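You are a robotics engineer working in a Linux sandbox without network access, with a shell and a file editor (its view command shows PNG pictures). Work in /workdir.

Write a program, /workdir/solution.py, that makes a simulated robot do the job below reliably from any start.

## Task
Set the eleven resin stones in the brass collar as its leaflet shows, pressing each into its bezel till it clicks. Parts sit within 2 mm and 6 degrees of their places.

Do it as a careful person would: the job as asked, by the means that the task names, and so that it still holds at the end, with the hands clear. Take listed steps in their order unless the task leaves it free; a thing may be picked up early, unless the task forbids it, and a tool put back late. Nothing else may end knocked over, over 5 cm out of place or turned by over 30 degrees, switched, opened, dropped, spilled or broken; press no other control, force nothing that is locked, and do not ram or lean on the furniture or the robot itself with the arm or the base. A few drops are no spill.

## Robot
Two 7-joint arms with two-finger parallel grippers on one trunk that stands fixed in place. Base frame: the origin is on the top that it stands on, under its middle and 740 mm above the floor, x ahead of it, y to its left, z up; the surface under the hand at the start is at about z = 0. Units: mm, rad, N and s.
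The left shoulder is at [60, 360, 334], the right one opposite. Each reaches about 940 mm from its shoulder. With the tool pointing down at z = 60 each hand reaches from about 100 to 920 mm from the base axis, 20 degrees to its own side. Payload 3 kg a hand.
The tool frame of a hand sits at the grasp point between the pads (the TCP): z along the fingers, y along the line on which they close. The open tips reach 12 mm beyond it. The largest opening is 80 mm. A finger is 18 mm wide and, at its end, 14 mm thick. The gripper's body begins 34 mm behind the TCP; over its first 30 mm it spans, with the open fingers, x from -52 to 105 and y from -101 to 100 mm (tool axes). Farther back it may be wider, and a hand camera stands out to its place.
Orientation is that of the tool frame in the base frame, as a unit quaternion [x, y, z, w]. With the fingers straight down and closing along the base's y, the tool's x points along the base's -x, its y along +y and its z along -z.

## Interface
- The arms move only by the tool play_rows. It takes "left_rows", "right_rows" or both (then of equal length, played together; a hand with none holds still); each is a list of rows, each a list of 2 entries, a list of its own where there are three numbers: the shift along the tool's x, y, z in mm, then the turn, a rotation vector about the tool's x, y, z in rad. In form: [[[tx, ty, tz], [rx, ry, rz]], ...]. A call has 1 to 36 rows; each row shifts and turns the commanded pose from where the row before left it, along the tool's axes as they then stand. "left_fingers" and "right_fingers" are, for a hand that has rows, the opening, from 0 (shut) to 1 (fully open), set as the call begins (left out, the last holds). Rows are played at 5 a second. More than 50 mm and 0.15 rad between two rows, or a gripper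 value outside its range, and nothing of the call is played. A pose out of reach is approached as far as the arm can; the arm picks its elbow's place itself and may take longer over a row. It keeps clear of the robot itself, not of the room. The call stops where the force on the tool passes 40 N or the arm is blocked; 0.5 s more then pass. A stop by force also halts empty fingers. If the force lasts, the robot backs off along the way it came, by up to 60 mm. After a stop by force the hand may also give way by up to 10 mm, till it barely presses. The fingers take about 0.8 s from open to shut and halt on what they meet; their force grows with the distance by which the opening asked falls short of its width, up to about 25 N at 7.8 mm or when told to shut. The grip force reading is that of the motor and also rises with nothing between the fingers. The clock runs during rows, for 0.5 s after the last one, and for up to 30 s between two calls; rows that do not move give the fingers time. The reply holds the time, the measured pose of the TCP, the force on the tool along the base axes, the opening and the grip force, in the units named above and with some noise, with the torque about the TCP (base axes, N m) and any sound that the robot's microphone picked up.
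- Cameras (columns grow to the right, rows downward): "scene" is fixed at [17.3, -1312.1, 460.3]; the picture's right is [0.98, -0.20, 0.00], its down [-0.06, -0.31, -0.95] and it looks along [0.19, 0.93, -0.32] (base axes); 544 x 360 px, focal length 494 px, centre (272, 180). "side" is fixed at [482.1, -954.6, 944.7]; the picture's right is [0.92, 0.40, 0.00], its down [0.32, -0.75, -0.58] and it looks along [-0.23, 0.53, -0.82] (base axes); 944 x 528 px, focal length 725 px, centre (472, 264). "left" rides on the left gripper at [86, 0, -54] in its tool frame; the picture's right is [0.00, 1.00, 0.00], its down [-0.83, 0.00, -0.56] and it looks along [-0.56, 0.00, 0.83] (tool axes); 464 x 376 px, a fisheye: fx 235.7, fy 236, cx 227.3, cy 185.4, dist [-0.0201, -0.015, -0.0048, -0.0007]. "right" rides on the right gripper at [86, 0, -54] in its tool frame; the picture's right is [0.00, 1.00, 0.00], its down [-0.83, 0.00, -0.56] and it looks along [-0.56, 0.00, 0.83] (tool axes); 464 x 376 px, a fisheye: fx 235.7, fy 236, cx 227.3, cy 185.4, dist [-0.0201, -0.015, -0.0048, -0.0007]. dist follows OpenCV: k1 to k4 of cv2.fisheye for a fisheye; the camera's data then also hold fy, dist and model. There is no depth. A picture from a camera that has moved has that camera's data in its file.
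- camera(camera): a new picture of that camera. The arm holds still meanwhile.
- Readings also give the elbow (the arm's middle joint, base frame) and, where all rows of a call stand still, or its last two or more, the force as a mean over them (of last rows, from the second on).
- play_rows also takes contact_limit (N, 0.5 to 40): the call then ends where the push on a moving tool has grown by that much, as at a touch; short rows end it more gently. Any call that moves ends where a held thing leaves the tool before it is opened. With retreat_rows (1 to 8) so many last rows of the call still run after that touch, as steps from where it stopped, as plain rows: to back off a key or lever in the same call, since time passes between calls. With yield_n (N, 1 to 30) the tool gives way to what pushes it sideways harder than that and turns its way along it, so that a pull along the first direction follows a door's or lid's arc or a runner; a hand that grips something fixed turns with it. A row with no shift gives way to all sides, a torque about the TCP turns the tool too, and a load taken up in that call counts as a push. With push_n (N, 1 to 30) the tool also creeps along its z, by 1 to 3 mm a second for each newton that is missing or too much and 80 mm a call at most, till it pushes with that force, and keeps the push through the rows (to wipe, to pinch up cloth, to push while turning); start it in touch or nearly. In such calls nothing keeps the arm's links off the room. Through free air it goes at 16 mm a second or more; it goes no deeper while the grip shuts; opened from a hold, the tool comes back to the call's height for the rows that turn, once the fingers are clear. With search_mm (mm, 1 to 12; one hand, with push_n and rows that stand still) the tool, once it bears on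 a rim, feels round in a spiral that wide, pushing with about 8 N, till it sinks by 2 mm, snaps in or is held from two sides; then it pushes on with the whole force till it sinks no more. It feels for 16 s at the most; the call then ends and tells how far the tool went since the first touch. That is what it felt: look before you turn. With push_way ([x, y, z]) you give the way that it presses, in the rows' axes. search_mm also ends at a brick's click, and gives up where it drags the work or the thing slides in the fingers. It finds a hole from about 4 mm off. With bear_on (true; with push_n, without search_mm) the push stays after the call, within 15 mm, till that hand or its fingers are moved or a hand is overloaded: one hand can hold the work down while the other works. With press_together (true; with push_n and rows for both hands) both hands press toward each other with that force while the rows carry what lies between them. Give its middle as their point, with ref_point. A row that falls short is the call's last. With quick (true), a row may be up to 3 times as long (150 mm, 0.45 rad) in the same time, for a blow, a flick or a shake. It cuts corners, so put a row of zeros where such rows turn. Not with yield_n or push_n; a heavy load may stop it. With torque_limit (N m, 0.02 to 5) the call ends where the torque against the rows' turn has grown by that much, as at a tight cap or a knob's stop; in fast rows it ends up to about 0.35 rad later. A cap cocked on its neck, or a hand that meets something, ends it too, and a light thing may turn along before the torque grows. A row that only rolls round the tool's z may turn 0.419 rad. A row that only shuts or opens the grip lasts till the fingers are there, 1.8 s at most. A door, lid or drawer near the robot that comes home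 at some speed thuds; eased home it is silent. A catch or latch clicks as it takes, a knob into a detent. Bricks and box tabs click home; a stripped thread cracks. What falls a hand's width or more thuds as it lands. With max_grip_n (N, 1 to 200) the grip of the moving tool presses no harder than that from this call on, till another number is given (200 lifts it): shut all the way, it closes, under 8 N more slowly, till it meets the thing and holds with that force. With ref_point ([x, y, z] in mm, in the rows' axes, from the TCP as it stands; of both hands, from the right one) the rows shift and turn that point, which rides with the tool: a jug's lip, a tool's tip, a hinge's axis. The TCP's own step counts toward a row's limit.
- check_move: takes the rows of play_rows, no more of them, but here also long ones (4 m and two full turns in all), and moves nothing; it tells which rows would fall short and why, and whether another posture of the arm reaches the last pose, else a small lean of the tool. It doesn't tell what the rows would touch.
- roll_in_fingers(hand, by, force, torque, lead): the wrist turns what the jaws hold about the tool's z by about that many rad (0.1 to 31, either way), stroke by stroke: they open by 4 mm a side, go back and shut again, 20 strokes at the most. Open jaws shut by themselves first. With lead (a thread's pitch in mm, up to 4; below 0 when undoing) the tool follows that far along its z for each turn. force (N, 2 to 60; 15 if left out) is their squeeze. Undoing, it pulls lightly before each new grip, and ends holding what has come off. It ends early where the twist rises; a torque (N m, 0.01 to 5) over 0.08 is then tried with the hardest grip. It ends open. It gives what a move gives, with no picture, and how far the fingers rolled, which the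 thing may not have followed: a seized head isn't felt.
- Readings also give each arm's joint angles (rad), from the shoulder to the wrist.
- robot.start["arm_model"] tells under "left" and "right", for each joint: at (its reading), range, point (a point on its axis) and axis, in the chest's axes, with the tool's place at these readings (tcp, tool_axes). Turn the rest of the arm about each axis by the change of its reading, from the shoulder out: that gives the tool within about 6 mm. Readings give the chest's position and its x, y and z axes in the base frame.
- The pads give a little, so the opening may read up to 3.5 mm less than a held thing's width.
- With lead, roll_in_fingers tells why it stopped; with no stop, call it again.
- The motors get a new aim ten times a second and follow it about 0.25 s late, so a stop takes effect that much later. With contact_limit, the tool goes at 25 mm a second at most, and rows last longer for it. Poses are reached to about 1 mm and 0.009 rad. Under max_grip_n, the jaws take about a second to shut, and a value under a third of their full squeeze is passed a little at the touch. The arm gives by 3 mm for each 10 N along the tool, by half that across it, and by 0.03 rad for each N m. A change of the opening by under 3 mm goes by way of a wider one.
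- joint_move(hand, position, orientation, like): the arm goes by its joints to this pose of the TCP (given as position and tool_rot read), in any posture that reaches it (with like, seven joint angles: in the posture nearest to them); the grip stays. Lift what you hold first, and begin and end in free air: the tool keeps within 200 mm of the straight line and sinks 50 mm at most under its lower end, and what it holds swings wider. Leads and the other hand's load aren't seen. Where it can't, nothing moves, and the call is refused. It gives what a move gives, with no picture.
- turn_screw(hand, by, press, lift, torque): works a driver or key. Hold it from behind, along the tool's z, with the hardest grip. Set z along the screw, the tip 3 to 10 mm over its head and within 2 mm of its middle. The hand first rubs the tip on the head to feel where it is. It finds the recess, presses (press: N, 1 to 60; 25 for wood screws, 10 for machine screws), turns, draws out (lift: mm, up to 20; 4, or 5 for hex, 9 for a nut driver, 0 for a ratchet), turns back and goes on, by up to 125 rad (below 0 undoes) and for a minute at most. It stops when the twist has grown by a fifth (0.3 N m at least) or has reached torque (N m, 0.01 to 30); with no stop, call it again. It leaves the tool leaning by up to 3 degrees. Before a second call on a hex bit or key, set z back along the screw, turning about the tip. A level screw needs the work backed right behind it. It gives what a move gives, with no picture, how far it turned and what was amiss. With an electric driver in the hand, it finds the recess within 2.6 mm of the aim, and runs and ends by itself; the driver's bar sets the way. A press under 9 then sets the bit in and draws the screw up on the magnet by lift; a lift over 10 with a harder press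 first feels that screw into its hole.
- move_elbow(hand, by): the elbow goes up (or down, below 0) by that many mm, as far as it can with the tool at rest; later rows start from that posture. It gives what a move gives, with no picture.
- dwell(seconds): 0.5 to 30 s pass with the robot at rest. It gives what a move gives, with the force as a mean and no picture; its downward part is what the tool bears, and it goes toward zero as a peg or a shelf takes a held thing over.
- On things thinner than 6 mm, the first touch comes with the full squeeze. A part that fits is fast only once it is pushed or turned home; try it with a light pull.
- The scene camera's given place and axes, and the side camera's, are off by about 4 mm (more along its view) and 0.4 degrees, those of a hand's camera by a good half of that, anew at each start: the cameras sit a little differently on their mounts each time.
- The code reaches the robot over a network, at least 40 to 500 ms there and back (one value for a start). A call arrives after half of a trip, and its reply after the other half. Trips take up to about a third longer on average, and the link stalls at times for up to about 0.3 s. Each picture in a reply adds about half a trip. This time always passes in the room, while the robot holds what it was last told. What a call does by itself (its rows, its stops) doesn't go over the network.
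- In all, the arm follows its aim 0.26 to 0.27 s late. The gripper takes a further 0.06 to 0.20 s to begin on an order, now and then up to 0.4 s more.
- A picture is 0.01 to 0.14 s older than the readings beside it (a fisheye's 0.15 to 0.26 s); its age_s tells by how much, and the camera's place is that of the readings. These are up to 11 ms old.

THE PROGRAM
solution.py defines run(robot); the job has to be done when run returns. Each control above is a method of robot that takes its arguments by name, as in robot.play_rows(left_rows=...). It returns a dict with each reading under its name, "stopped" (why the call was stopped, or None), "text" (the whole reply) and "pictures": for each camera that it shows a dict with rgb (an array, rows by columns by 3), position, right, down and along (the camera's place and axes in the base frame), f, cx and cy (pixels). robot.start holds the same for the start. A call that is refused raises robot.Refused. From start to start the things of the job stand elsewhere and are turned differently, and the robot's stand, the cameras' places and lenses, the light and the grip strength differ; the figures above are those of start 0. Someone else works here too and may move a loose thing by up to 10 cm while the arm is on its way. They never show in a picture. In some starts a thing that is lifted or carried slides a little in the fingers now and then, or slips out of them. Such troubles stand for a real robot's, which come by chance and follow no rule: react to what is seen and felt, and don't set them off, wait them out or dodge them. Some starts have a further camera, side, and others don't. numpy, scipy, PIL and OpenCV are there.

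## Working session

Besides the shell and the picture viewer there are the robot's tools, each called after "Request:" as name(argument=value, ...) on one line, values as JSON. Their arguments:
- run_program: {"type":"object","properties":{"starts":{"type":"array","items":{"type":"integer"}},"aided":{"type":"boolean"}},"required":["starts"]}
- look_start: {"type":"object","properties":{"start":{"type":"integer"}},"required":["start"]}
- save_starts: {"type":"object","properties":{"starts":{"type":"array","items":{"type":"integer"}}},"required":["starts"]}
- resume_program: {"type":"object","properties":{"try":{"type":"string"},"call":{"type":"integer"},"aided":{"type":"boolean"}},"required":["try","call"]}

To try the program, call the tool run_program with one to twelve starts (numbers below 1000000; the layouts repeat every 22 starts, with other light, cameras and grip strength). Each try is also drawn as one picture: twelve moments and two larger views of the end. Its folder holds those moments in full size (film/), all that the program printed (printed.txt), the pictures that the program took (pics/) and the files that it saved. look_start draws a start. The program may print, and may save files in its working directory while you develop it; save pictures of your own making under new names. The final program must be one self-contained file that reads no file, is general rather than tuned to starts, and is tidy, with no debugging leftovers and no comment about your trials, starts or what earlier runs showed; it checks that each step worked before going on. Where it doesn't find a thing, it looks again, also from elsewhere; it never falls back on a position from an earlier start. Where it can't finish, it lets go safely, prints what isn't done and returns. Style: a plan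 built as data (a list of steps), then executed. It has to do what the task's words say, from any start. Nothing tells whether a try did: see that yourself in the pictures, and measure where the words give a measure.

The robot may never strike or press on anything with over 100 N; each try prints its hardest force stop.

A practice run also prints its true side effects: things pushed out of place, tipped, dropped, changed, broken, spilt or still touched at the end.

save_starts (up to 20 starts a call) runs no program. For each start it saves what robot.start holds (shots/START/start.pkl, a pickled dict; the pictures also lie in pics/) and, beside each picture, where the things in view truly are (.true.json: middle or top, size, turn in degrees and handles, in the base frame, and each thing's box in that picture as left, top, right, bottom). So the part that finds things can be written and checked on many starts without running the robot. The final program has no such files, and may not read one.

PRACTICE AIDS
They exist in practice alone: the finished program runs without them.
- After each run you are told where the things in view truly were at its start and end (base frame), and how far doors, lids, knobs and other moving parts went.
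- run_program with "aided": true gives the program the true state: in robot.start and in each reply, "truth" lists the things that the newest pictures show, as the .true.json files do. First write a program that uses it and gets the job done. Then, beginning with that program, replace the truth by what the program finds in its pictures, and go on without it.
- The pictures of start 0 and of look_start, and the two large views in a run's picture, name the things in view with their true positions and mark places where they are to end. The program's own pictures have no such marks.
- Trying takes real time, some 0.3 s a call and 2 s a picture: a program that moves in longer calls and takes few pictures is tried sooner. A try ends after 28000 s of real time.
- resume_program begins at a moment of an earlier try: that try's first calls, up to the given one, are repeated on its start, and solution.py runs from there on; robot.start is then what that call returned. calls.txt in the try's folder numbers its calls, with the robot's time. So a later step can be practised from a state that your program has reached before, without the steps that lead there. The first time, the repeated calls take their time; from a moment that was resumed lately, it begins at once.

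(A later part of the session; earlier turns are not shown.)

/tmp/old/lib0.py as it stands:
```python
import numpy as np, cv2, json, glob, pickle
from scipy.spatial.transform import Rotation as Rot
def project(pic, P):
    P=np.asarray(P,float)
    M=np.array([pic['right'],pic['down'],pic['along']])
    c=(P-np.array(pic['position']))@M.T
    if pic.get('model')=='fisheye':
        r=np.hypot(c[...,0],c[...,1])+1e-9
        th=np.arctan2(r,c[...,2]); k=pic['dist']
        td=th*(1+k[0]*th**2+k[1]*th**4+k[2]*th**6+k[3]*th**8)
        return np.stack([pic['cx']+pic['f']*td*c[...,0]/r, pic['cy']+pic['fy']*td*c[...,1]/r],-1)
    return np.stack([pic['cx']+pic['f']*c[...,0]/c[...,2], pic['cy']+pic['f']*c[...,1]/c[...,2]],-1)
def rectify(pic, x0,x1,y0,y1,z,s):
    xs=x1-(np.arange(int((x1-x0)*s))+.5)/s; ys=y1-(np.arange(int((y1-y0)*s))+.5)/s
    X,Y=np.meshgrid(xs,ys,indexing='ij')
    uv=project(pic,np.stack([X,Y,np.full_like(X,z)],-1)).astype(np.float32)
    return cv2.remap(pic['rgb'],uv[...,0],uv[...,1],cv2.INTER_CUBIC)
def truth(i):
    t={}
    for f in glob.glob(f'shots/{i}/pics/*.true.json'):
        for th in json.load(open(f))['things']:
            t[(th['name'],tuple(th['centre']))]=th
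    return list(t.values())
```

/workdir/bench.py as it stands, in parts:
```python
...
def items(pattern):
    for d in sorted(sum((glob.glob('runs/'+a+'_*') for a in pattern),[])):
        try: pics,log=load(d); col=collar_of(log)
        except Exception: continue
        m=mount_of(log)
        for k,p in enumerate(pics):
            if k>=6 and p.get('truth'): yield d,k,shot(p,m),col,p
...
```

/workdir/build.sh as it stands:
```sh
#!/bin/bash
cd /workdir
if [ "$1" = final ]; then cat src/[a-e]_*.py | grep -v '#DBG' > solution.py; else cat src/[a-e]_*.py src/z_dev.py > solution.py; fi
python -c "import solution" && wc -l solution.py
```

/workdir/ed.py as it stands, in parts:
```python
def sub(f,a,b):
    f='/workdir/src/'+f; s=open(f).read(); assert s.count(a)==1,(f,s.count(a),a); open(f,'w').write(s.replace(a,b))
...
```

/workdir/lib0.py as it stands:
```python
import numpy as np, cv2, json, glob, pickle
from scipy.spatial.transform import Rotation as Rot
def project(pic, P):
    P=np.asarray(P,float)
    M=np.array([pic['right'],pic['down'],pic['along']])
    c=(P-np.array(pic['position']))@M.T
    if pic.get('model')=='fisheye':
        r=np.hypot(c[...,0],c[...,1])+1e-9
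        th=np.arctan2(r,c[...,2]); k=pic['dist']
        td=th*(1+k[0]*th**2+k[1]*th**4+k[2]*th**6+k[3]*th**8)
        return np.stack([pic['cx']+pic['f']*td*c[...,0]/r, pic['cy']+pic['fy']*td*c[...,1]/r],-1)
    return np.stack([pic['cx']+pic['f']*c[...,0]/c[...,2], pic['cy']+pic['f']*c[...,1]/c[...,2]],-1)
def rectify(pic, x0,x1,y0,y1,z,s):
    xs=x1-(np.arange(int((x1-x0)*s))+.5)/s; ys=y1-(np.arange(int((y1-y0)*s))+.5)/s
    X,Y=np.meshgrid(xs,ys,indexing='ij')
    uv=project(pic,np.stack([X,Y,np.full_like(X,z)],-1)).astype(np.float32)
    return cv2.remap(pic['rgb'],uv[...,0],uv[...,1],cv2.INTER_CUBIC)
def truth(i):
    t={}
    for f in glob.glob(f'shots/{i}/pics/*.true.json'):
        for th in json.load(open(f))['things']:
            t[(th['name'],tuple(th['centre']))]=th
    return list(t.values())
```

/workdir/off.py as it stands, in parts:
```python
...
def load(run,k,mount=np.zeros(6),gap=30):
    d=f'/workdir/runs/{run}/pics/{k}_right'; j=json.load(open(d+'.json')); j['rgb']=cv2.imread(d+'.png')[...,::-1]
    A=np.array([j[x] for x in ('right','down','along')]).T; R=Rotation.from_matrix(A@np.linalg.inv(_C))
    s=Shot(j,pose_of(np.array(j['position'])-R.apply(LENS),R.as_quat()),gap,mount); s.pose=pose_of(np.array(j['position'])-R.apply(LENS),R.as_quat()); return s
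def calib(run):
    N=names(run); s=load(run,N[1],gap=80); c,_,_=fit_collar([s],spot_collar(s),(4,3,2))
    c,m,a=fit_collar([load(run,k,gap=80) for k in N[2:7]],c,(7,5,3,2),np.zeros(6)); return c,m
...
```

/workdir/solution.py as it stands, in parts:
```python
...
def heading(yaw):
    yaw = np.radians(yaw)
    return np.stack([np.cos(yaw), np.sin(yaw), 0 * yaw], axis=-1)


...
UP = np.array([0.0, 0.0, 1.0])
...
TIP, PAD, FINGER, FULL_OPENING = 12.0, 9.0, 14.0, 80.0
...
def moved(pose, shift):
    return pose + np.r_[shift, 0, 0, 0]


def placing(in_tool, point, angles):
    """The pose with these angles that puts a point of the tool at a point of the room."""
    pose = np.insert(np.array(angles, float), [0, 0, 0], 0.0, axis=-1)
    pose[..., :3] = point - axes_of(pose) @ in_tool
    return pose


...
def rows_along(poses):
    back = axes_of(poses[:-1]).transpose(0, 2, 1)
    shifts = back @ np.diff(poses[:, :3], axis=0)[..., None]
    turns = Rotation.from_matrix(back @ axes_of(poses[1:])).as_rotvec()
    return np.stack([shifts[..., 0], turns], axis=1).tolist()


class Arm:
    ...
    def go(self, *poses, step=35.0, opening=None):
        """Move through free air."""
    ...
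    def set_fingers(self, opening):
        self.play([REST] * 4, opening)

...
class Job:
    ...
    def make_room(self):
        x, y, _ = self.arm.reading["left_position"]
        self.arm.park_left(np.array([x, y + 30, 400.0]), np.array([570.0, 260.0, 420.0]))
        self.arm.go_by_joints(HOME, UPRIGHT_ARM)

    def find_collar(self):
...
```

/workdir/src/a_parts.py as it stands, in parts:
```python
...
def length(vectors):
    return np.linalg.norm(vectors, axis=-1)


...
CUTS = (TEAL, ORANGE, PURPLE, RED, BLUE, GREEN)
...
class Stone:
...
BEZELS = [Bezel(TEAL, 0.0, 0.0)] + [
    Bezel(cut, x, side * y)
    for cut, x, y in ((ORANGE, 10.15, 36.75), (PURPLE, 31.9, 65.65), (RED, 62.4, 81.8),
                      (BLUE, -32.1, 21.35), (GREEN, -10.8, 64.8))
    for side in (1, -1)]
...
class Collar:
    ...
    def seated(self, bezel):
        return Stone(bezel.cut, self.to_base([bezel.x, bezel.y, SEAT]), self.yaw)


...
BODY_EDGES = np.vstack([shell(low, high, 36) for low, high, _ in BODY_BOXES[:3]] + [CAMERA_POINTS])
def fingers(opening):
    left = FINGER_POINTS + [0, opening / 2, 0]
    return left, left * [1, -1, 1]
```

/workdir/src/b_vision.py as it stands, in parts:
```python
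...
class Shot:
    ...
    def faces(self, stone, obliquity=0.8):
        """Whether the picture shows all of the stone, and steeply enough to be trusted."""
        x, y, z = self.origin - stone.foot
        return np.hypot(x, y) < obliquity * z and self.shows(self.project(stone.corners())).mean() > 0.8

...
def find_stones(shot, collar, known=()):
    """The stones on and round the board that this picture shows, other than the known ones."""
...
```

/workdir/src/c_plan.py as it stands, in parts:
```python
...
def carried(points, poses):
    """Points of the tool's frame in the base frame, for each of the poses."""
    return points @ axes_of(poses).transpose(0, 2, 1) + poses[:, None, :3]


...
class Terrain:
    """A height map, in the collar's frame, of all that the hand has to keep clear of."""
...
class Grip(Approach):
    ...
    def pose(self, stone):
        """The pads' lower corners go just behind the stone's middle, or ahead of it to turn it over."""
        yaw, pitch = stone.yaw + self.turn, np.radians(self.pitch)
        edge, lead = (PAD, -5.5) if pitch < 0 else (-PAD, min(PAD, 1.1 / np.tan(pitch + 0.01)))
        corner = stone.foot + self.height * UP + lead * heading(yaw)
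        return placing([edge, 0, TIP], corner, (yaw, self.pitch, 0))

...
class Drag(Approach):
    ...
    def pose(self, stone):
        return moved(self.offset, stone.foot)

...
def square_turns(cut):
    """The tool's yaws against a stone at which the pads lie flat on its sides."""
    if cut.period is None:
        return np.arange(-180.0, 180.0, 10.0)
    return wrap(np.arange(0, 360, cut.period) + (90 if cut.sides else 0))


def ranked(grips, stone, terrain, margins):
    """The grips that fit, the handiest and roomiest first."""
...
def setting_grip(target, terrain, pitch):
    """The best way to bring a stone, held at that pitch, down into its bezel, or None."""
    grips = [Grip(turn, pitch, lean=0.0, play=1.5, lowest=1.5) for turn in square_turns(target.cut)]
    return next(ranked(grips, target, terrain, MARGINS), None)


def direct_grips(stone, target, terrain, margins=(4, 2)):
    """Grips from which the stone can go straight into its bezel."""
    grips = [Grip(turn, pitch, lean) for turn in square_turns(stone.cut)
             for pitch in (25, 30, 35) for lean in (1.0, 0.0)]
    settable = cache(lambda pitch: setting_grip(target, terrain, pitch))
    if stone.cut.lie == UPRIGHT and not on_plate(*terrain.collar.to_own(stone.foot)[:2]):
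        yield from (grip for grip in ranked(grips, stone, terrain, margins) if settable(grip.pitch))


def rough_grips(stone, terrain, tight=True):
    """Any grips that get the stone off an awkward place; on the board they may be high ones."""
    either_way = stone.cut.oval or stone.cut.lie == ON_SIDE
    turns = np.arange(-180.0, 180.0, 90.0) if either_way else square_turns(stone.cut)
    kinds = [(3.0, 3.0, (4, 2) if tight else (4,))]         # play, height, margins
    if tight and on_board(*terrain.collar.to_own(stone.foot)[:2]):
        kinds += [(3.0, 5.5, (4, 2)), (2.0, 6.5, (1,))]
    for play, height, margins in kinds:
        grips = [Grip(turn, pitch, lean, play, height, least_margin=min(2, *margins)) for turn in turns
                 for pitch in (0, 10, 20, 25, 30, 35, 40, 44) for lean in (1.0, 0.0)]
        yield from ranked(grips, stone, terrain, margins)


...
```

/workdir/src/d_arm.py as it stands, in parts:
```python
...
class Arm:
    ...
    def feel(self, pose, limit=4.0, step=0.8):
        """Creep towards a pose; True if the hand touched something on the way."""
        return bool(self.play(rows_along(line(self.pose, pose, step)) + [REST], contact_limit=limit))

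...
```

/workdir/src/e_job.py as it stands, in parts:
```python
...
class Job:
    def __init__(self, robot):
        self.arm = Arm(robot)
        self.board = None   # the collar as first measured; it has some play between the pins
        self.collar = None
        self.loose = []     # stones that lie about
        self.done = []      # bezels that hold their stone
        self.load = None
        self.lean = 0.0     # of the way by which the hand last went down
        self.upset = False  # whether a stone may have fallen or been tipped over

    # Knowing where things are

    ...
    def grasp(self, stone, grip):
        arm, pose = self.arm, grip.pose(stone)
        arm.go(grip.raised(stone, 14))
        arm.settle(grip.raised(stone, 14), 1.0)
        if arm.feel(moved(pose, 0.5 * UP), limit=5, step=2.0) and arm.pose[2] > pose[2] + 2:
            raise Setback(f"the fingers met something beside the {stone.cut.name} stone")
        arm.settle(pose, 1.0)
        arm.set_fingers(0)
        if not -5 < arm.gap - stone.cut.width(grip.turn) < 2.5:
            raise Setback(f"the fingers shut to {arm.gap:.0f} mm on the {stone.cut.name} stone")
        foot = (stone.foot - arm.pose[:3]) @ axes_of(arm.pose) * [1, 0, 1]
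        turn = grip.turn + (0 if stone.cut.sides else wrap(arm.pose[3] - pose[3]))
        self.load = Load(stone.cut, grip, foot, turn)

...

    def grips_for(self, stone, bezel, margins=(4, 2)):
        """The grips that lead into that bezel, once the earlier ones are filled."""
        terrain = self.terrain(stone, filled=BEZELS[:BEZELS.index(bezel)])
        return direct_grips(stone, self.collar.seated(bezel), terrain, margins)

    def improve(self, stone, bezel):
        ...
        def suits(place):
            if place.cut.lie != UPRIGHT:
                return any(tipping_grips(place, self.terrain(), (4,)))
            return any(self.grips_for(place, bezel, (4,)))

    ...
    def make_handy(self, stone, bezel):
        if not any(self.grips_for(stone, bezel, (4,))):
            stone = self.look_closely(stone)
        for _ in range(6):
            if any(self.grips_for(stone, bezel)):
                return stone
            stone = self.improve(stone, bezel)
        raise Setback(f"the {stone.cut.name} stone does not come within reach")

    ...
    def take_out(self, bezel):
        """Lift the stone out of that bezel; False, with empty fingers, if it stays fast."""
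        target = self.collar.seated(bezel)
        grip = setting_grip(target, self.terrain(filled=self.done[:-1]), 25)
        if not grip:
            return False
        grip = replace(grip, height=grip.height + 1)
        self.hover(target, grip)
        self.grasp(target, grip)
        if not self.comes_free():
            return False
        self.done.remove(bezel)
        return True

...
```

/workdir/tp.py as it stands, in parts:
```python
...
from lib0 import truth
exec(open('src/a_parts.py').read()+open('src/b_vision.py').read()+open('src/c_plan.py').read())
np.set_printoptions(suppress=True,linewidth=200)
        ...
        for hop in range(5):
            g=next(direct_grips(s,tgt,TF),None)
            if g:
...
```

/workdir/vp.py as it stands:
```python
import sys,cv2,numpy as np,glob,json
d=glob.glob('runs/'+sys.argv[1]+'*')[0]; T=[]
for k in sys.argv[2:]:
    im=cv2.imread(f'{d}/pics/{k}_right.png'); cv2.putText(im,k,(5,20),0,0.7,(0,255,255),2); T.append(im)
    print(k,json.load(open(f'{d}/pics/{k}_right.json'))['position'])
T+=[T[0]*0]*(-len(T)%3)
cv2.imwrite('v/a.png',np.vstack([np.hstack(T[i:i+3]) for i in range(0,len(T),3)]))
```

View /workdir/v/a.png

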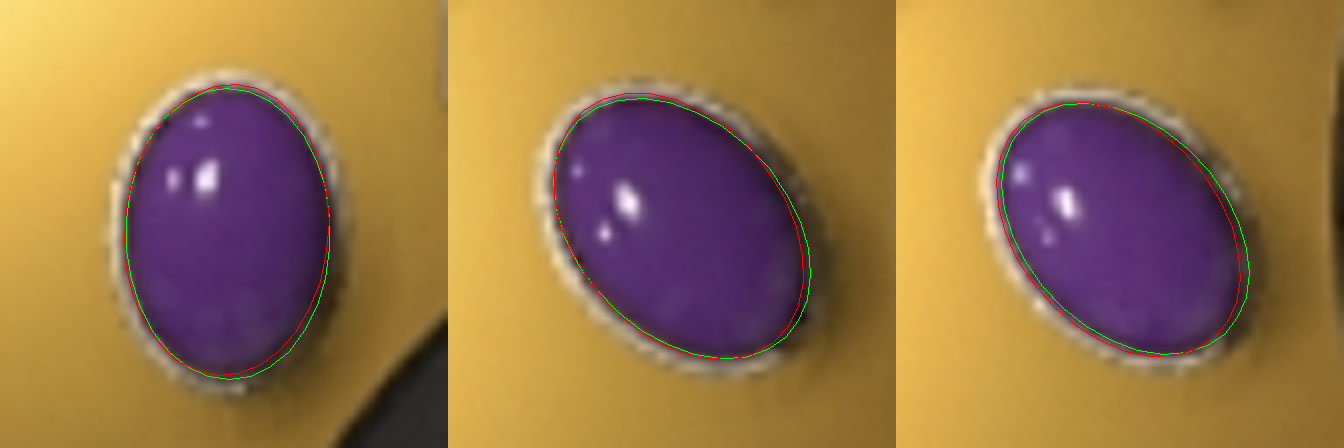

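```bash
cd /workdir; python - <<'E'
import re,glob,collections,numpy as np
D=collections.defaultdict(list)
for f in sorted(glob.glob('runs/*/log.txt')):
    L=open(f).read().split('\n')
    for i,l in enumerate(L):
        m=re.match(r'seated (\w+) .*minus truth \[[^\]]*\] (\S+) (\S+)',l)
        if m and L[i+1].startswith('off'):
            off=float(L[i+1].split()[-1]); err=float(m.group(2))
            if float(m.group(3))>=0.7: D[m.group(1)].append((off,err,off-err,f[5:-8]))
for k in ('teal','orange','purple','green'):
    A=np.array([x[:3] for x in D[k]]); print(k,len(A),'measured sd',A[:,0].std().round(1),'max',np.abs(A[:,0]).max(),'| error sd',A[:,1].std().round(1),'max',np.abs(A[:,1]).max(),'| true sd',A[:,2].std().round(1),'max',np.abs(A[:,2]).max().round(1))
    print('   ',[(round(a,1),round(c,1),d) for a,b,c,d in D[k] if abs(a)>3 or abs(c)>3])
E
```

```text
teal 42 measured sd 2.2 max 9.24 | error sd 0.8 max 1.95 | true sd 1.9 max 7.3
    [(7.0, 6.9, '025_start30'), (9.2, 7.3, '025_start42'), (-3.8, -4.0, '029_start25'), (5.6, 3.6, '035_start85')]
orange 78 measured sd 0.5 max 1.55 | error sd 0.4 max 0.84 | true sd 0.5 max 2.1
    []
purple 75 measured sd 2.3 max 9.48 | error sd 0.7 max 2.03 | true sd 2.3 max 9.6
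    [(-6.5, -6.0, '025_start30'), (7.3, 8.1, '025_start30'), (-7.5, -7.2, '025_start42'), (7.4, 7.6, '025_start42'), (-3.9, -1.9, '029_start25'), (9.5, 9.7, '029_start43'), (-3.6, -2.3, '035_start78')]
green 68 measured sd 0.7 max 1.63 | error sd 0.4 max 1.32 | true sd 0.6 max 1.9
    []
```

```bash
cd /workdir; cat > t2.py <<'E'
from off import *
for run,ks in (('049_start347',('089','116','121')),('049_start351',('192','197','201','227','232','236','260','264','268'))):
    c,m=calib(run); print(run,c,m)
    for k in ks:
        s=load(run,k,m); print(k,s.pose,[f"{q.cut.name}{q.foot[:2]}{q.yaw:.0f}/{q.match:.2f}" for q in find_stones(s,c) if q.cut.name=='purple' and s.faces(q)])
    if '347' in run:
        s=load(run,'089',m); st=[q for q in find_stones(s,c) if q.cut.name=='purple' and s.faces(q)][0]
        from lib0 import truth
        others=[Stone([k for k in CUTS if k.name in t['name']][0],np.r_[t['centre'][:2],0],t['yaw']) for t in truth(17) if t['name'].endswith('stone') and np.hypot(*(np.array(t['centre'][:2])-st.foot[:2]))>10]
        for g in itertools.islice(rough_grips(st,Terrain(c,others)),3): print(g,g.pose(st))
E
OMP_NUM_THREADS=1 python t2.py; python vp.py 049_start347 089 116 121 >/dev/null; cp v/a.png v/b.png; python vp.py 049_start351 197 232 264 > /dev/null; python -c "
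import cv2,numpy as np; cv2.imwrite('v/a.png',np.vstack([cv2.imread('v/b.png'),cv2.imread('v/a.png')]))"; sed -n 78,96p runs/049_start347/calls.txt | tr '\n' ';'
```

```text
049_start347 Collar(origin=array([ 302.4, -390.2,    0. ]), yaw=np.float64(0.022872491865188305)) [ 1.3 -0.1  5.5 -0.3  0.3  0.1]
089 [ 219.9 -115.9   69.2   56.7   24.9   -0.3] ['purple[ 206.3 -133.8]158/0.98']
116 [ 220.9 -113.1   72.4   56.9   24.6    0.3] ['purple[ 207.1 -134.4]159/0.98']
121 [ 214.9 -120.6   68.3   69.2   19.9   -0. ] ['purple[ 207.  -134.3]157/0.83']
Grip(turn=np.float64(-90.0), pitch=10, lean=1.0, play=3.0, height=3.0, lowest=0.0, least_margin=2) [ 205.9 -134.7   16.4   67.5   10.     0. ]
Grip(turn=np.float64(-90.0), pitch=10, lean=0.0, play=3.0, height=3.0, lowest=0.0, least_margin=2) [ 205.9 -134.7   16.4   67.5   10.     0. ]
049_start351 Collar(origin=array([ 300.9, -391.7,    0. ]), yaw=np.float64(-0.004018150649868532)) [-1.3  0.9 -4.1 -0.5  0.1  0.2]
192 [ 358.5 -242.7   70.4   21.7   24.8   -0.1] ['purple[ 339.6 -250.2]102/0.98']
197 [ 339.6 -252.8   69.8  -77.8   24.8    0.1] ['purple[ 339.8 -250.6]102/0.85']
201 [ 359.6 -303.2   78.4  -68.7   25.    -0.1] ['purple[ 339.5 -250.7]104/1.00']
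227 [ 357.3 -245.8   72.    21.1   25.     0. ] ['purple[ 339.7 -250.6]101/1.00']
232 [ 344.8 -251.8   69.6  -78.9   24.9    0.2] ['purple[ 339.8 -250.4]103/0.98']
236 [ 360.6 -302.6   77.4  -68.5   24.8   -0. ] ['purple[ 339.7 -250.4]103/1.00']
260 [ 360.6 -242.4   69.9   20.9   25.1    0.2] ['purple[ 339.3 -250.4]103/0.98']
264 [ 339.5 -253.2   70.4  -76.3   24.7    0.1] ['purple[ 339.9 -250.3]101/0.96']
268 [ 360.3 -303.5   78.3  -68.7   24.9   -0.1] ['purple[ 339.4 -250.5]103/1.00']
78 123.7 s play_rows;79 125.4 s play_rows;80 125.6 s check_move;81 132.7 s play_rows;82 133.5 s play_rows;83 133.6 s camera;84 134.5 s check_move;85 136.8 s play_rows;86 137.7 s play_rows;87 137.8 s camera;88 138.7 s check_move;89 140.9 s play_rows;90 141.8 s play_rows;91 141.9 s camera;92 142.9 s check_move;93 145.7 s play_rows;94 146.6 s play_rows;95 146.7 s camera;96 149.1 s check_move;
```

View /workdir/v/a.png

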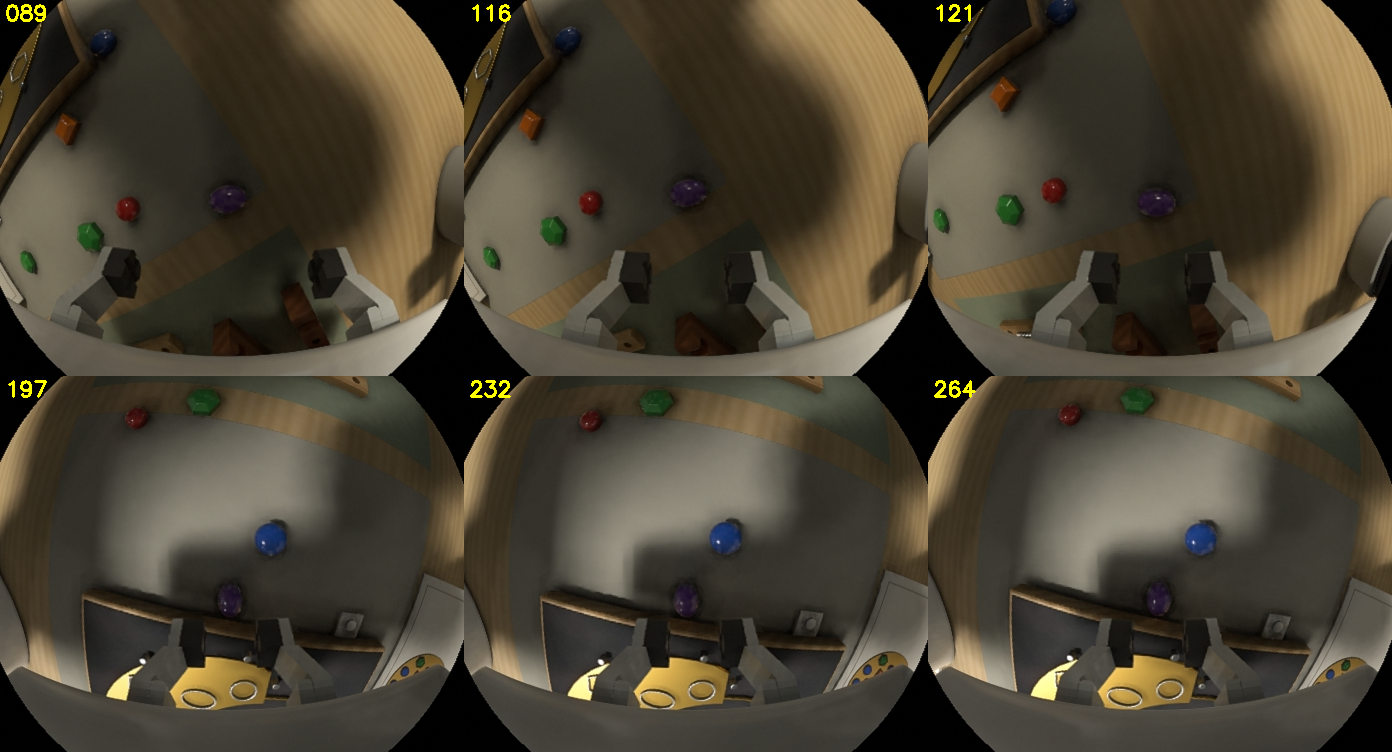

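```bash
cd /workdir; cat > exp6.py <<'E'

def run(robot):
    job = Job(robot); arm = job.arm
    job.make_room(); job.find_collar()
    C = np.array([66., -354., 0]); out = []
    for b in (33, -40):
        arm.go(np.r_[C[:2] + 260 * heading(b)[:2], 100, b, 35, 0])
        for opening in (20, 36, 52, 80):
            arm.set_fingers(opening)
            for h, tw, pitch in itertools.product((4, 11), (0, 12, -24, 36), (54, 58, 62)):
                side = 1 if tw > 0 else -1
                corner = [-PAD, side * (opening / 2 + 7), TIP]
                P = np.array([placing(corner, C + r * heading(b) + h * UP, (b + tw, pitch, 0)) for r in np.arange(136, 70, -2.)])
                first = np.array([arm.pose, moved(P[0], 50 * UP + 30 * heading(b))])
                r = robot.check_move(right_rows=rows_along(np.vstack([first, P])))
                line_ = [l for l in r["text"].split("\n") if "fall short" in l]
                out.append((b, opening, h, tw, pitch, P, line_))
    _pickle.dump(out, open("probe.pkl", "wb"))
E
cat src/[a-e]_*.py exp6.py src/z_dev.py > solution.py; python -c "import solution"
```

```text
(no output)
```

Request:
run_program(starts=[317], aided=true)

```text
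start 317: the program ran to its end; ended at 80 s after 208 calls; force stops 0; side effects: none; picture: runs/051_start317/film.png
truly, at the start (base frame, mm): oval teal stone middle [162.0, -613.0, 6.0], turned 15.0 degrees; square orange stone middle [180.0, -284.0, 6.0], turned -88.0 degrees; square orange stone middle [177.0, -541.0, 6.0], turned -145.0 degrees; oval purple stone middle [357.0, -580.0, 6.0], turned -66.0 degrees; oval purple stone middle [168.0, -203.0, 6.0], turned -114.0 degrees; round red stone middle [311.0, -558.0, 6.0], turned -58.0 degrees; round red stone middle [228.0, -137.0, 6.0], turned -112.0 degrees; round blue stone middle [216.0, -326.0, 6.0], turned -59.0 degrees; round blue stone middle [284.0, -645.0, 6.0], turned -112.0 degrees; six-sided green stone middle [369.0, -223.0, 6.0], turned -85.0 degrees; six-sided green stone middle [394.0, -178.0, 6.0], turned -66.0 degrees; vial stopper middle [95.0, -814.0, 9.0], turned 90.0 degrees; orange bead vial middle [170.0, -785.0, 23.0], turned -90.0 degrees; green bead vial middle [170.0, -845.0, 23.0], turned -90.0 degrees; vial stopper middle [95.0, -870.0, 9.0], turned 90.0 degrees; teal bead vial middle [230.0, -785.0, 23.0], turned -90.0 degrees
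truly, at the end (base frame, mm): oval teal stone middle [162.0, -613.0, 6.0], turned 15.0 degrees; square orange stone middle [180.0, -284.0, 6.0], turned -88.0 degrees; square orange stone middle [177.0, -541.0, 6.0], turned -145.0 degrees; oval purple stone middle [357.0, -580.0, 6.0], turned -66.0 degrees; oval purple stone middle [168.0, -203.0, 6.0], turned -114.0 degrees; round red stone middle [311.0, -558.0, 6.0], turned -58.0 degrees; round red stone middle [228.0, -137.0, 6.0], turned -112.0 degrees; round blue stone middle [216.0, -326.0, 6.0], turned -59.0 degrees; round blue stone middle [284.0, -645.0, 6.0], turned -112.0 degrees; six-sided green stone middle [369.0, -223.0, 6.0], turned -85.0 degrees; six-sided green stone middle [394.0, -178.0, 6.0], turned -66.0 degrees; brass collar middle [358.0, -390.0, 23.0], turned -90.0 degrees; teal bead vial middle [230.0, -785.0, 23.0], turned -90.0 degrees; clasp tin middle [290.0, -785.0, 9.0], turned -90.0 degrees; orange bead vial middle [170.0, -785.0, 23.0], turned -90.0 degrees; purple bead vial middle [290.0, -845.0, 23.0], turned -90.0 degrees
```

```bash
cd /workdir; cat > pr.py <<'E'
from tp import *
import re
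D=pickle.load(open('runs/051_start317/probe.pkl','rb')); C=np.array([66,-354.])
rows=collections.defaultdict(list)
for b,op,h,tw,p,P,l in D:
    k=int(re.search(r'row (\d+)',l[0]).group(1)) if l else len(P)+2
    i=k-3
    if i<0: rows[b,op,h].append(f"{tw}/{p}:x"); continue
    pose=P[i][None]
    f=length(carried(np.vstack(fingers(op)),pose)[0,:,:2]-C).min(); bd=length(carried(BODY_EDGES,pose)[0,:,:2]-C).min()
    rows[b,op,h].append(f"{tw}/{p}:{136-2*i}f{f:.0f}b{bd:.0f}")
for k,v in rows.items(): print(k,' '.join(v))
E
python pr.py
```

```text
(33, 20, 4) 0/54:106f95b94 0/58:98f88b94 0/62:90f82b95 12/54:104f92b93 12/58:96f85b93 12/62:88f78b93 -24/54:104f92b95 -24/58:96f84b94 -24/62:88f77b94 36/54:100f87b93 36/58:96f84b96 36/62:90f79b96
(33, 20, 11) 0/54:106f95b94 0/58:98f88b94 0/62:90f82b95 12/54:104f92b93 12/58:96f85b93 12/62:92f82b97 -24/54:104f92b95 -24/58:96f84b94 -24/62:96f85b102 36/54:100f87b93 36/58:98f86b98 36/62:98f87b104
(33, 36, 4) 0/54:106f95b94 0/58:98f88b95 0/62:90f82b95 12/54:102f90b94 12/58:94f83b94 12/62:86f76b94 -24/54:100f88b95 -24/58:92f80b94 -24/62:84f73b94 36/54:96f83b95 36/58:92f80b97 36/62:90f79b100
(33, 36, 11) 0/54:106f95b94 0/58:98f88b95 0/62:90f82b95 12/54:102f90b94 12/58:94f83b94 12/62:92f82b100 -24/54:100f88b95 -24/58:96f84b98 -24/62:96f85b106 36/54:100f87b99 36/58:98f86b103 36/62:98f87b107
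(33, 52, 4) 0/54:104f93b94 0/58:96f86b94 0/62:88f80b95 12/54:98f86b93 12/58:92f81b95 12/62:82f72b93 -24/54:96f84b96 -24/58:88f76b95 -24/62:86f75b100 36/54:94f81b97 36/58:92f80b99 36/62:90f79b101
(33, 52, 11) 0/54:104f93b94 0/58:96f86b94 0/62:90f82b97 12/54:98f86b93 12/58:94f83b97 12/62:92f82b103 -24/54:98f86b98 -24/58:96f84b103 -24/62:96f85b110 36/54:100f87b101 36/58:98f86b103 36/62:98f87b107
(33, 80, 4) 0/54:100f89b94 0/58:94f84b96 0/62:84f76b95 12/54:90f78b93 12/58:84f73b94 12/62:80f70b97 -24/54:90f78b100 -24/58:88f76b104 -24/62:86f75b107 36/54:94f81b96 36/58:92f80b98 36/62:90f79b100
(33, 80, 11) 0/54:100f89b94 0/58:94f84b96 0/62:88f80b99 12/54:94f82b96 12/58:94f83b103 12/62:92f82b109 -24/54:98f86b107 -24/58:96f84b111 -24/62:96f85b116 36/54:100f87b101 36/58:98f86b103 36/62:98f87b106
(-40, 20, 4) 0/54:104f93b92 0/58:96f86b92 0/62:88f80b93 12/54:102f90b91 12/58:96f85b93 12/62:86f76b91 -24/54:102f90b93 -24/58:94f82b92 -24/62:86f75b92 36/54:100f87b93 36/58:94f82b94 36/62:86f75b92
(-40, 20, 11) 0/54:104f93b92 0/58:96f86b92 0/62:88f80b93 12/54:102f90b91 12/58:96f85b93 12/62:88f78b93 -24/54:102f90b93 -24/58:94f82b92 -24/62:90f79b96 36/54:100f87b93 36/58:96f84b96 36/62:92f81b98
(-40, 36, 4) 0/54:104f93b92 0/58:96f86b93 0/62:88f80b93 12/54:102f90b94 12/58:94f83b94 12/62:84f74b92 -24/54:98f86b93 -24/58:90f78b92 -24/62:82f71b92 36/54:94f81b93 36/58:90f78b95 36/62:86f75b97
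(-40, 36, 11) 0/54:104f93b92 0/58:96f86b93 0/62:88f80b93 12/54:102f90b94 12/58:94f83b94 12/62:88f78b96 -24/54:98f86b93 -24/58:92f80b94 -24/62:90f79b100 36/54:96f83b95 36/58:96f84b101 36/62:92f81b102
(-40, 52, 4) 0/54:102f91b92 0/58:94f84b92 0/62:86f78b93 12/54:98f86b93 12/58:90f79b93 12/62:80f70b91 -24/54:92f80b92 -24/58:84f72b91 -24/62:80f69b94 36/54:92f79b96 36/58:90f78b98 36/62:86f75b98
(-40, 52, 11) 0/54:102f91b92 0/58:94f84b92 0/62:86f78b93 12/54:98f86b93 12/58:90f79b93 12/62:88f78b99 -24/54:94f82b94 -24/58:92f80b99 -24/62:92f81b106 36/54:96f83b99 36/58:96f84b102 36/62:92f81b102
(-40, 80, 4) 0/54:98f87b92 0/58:90f80b93 0/62:82f74b93 12/54:90f78b93 12/58:84f73b94 12/62:76f66b94 -24/54:88f76b98 -24/58:84f72b100 -24/62:80f69b101 36/54:92f79b95 36/58:90f78b96 36/62:86f75b97
(-40, 80, 11) 0/54:98f87b92 0/58:90f80b93 0/62:84f76b95 12/54:90f78b93 12/58:88f77b98 12/62:88f78b105 -24/54:94f82b103 -24/58:92f80b108 -24/62:92f81b112 36/54:96f83b98 36/58:96f84b101 36/62:92f81b101
```

```bash
cd /workdir; OMP_NUM_THREADS=1 python tp.py > v/tp_old.txt 2>&1 &
sleep 2; cd /workdir; python - <<'E'
from ed import *
sub('c_plan.py','''    """Any grips that get the stone off an awkward place; on the board they may be high ones."""''','''    """Any grips that get the stone off an awkward place, roomy ones first, high ones on the board."""''')
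sub('c_plan.py','''    kinds = [(3.0, 3.0, (4, 2) if tight else (4,))]         # play, height, margins
''','''    kinds = [(4.0, 3.0, (4,)), (3.0, 3.0, (4, 2) if tight else (4,))]       # play, height, margins
''')
sub('c_plan.py','''def direct_grips(''','''def pulling_grip(target, terrain):
    """The roomiest way to take hold of a stone that sits in its bezel, or None."""
    kinds = ([Grip(turn, 25, lean=0.0, play=play, height=4.8) for turn in square_turns(target.cut)]
             for play in (4.0, 3.0, 2.0))
    return next((grip for grips in kinds for grip in ranked(grips, target, terrain, (4, 2, 1))), None)


def direct_grips(''')
sub('c_plan.py','def direct_grips(stone, target, terrain, margins=(4, 2)):','def direct_grips(stone, target, terrain, margins):')
sub('e_job.py','''        grip = setting_grip(target, self.terrain(filled=self.done[:-1]), 25)
        if not grip:
            return False
        grip = replace(grip, height=grip.height + 1)
''','''        grip = pulling_grip(target, self.terrain(filled=self.done[:-1]))
        if not grip:
            return False
''')
sub('e_job.py','''        self.upset = False  # whether a stone may have fallen or been tipped over
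''','''        self.upset = False  # whether a stone may have fallen or been tipped over
        self.wary = False   # whether the fingers met something on their last way down
''')
sub('e_job.py','''        if arm.feel(moved(pose, 0.5 * UP), limit=5, step=2.0) and arm.pose[2] > pose[2] + 2:
''','''        self.wary = arm.feel(moved(pose, 0.5 * UP), limit=5, step=2.0) and arm.pose[2] > pose[2] + 2
        if self.wary:
''')
sub('e_job.py','''    def grips_for(self, stone, bezel, margins=(4, 2)):
        """The grips that lead into that bezel, once the earlier ones are filled."""
        terrain = self.terrain(stone, filled=BEZELS[:BEZELS.index(bezel)])
        return direct_grips(stone, self.collar.seated(bezel), terrain, margins)
''','''    def grips_for(self, stone, bezel, roomy=False):
        """The grips that lead into that bezel, once the earlier ones are filled."""
        terrain = self.terrain(stone, filled=BEZELS[:BEZELS.index(bezel)])
        return direct_grips(stone, self.collar.seated(bezel), terrain, (4,) if roomy or self.wary else (4, 2))
''')
sub('e_job.py','return any(self.grips_for(place, bezel, (4,)))','return any(self.grips_for(place, bezel, roomy=True))')
sub('e_job.py','if not any(self.grips_for(stone, bezel, (4,))):','if not any(self.grips_for(stone, bezel, roomy=True)):')
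E
sed -i 's/direct_grips(s,tgt,TF),None)/direct_grips(s,tgt,TF,(4,2)),None)/' tp.py; OMP_NUM_THREADS=1 python tp.py > v/tp_new.txt 2>&1; wait; diff <(sed 's/ [0-9]*s / /' v/tp_old.txt) <(sed 's/ [0-9]*s / /' v/tp_new.txt) | cut -c1-330
cat > t3.py <<'E'
from tp import *
for y in (-390,-190):
    c=Collar(np.array([301,y,0.]),0)
    print([(str(b),(lambda g:g and (g.play,int(g.turn)))(pulling_grip(c.seated(b),Terrain(c,[c.seated(q) for q in BEZELS[:k]])))) for k,b in enumerate(BEZELS)])
E
python t3.py
```

```text
5c5
< 4 te(414,-412) grip a-35p10 | pu(110,-81) grip a-65p35 | re(162,-257) grip a7p44 | re(252,-50) grip a34p40 | gr(394,75) grip a45p10
---
> 4 te(414,-412) grip a-35p10 | pu(110,-81) grip a-65p35 | re(162,-257) grip a7p44 | re(252,-50) grip a34p0 | gr(394,75) grip a45p10
9c9
< 8 or(148,-276) drag a-46p42 lw9 [23 23] grip a-30p40 | pu(364,-245) drag a-51p30 lw57 [15  4] grip a46p10 | re(214,-462) drag a71p30 lw16 [-4 15] | bl(185,-333) drag a-42p40 lw11 [ 0 48] grip a42p44
---
> 8 or(148,-276) drag a-46p42 lw9 [23 23] grip a-30p40 | pu(364,-245) drag a-51p30 lw57 [15  4] grip a46p0 | re(214,-462) drag a71p30 lw16 [-4 15] | bl(185,-333) drag a-42p40 lw11 [ 0 48] grip a42p44
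19,22c19,22
< 18 or(195,-320) drag a37p35 lw8 [ 28 -16] | pu(140,-24) grip a-67p35 | re(180,-277) grip a43p40 | gr(368,-43) grip a23p0 | gr(284,84) grip a27p10
< 19 pu(161,44) drag a-79p30 lw13 [ -4 -15] grip a-58p25 | re(107,-257) drag a-50p55r-3 lw5 [23 23] grip a1p44 | bl(182,-284) drag a-53p35 lw12 [16  0] | gr(436,0) grip a-65p20
< 20 or(171,-270) drag a-49p35 lw13 [ 0 32] | pu(428,-377) grip a36p10 | pu(200,63) grip a56p0
< 21 gr(439,-200) grip a-4p20
---
> 18 or(195,-320) drag a37p35 lw8 [ 28 -16] | pu(140,-24) grip a-67p35 | re(180,-277) grip a43p40 | gr(368,-43) grip a23p0 | gr(284,84) grip a27p0
> 19 pu(161,44) drag a-79p30 lw13 [ -4 -15] grip a-58p25 | re(107,-257) drag a-50p55r-3 lw5 [23 23] grip a1p44 | bl(182,-284) drag a-53p35 lw12 [16  0] | gr(436,0) grip a-65p10
> 20 or(171,-270) drag a-49p35 lw13 [ 0 32] | pu(428,-377) grip a36p0 | pu(200,63) grip a56p0
> 21 gr(439,-200) grip a-4p10
[('middle teal', (4.0, 0)), ('left orange', (4.0, -90)), ('right orange', (4.0, -90)), ('left purple', (4.0, 0)), ('right purple', (4.0, 0)), ('left red', (4.0, -10)), ('right red', (4.0, -40)), ('left blue', (4.0, 0)), ('right blue', (4.0, 20)), ('left green', (4.0, -30)), ('right green', (4.0, 30))]
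[('middle teal', (4.0, 0)), ('left orange', (4.0, 90)), ('right orange', (4.0, 90)), ('left purple', (4.0, 0)), ('right purple', (4.0, 0)), ('left red', (4.0, 40)), ('right red', (4.0, 10)), ('left blue', (4.0, 10)), ('right blue', (4.0, 30)), ('left green', (4.0, -30)), ('right green', (4.0, 30))]
```

```bash
cd /workdir; ./build.sh
```

```text
1722 solution.py
```

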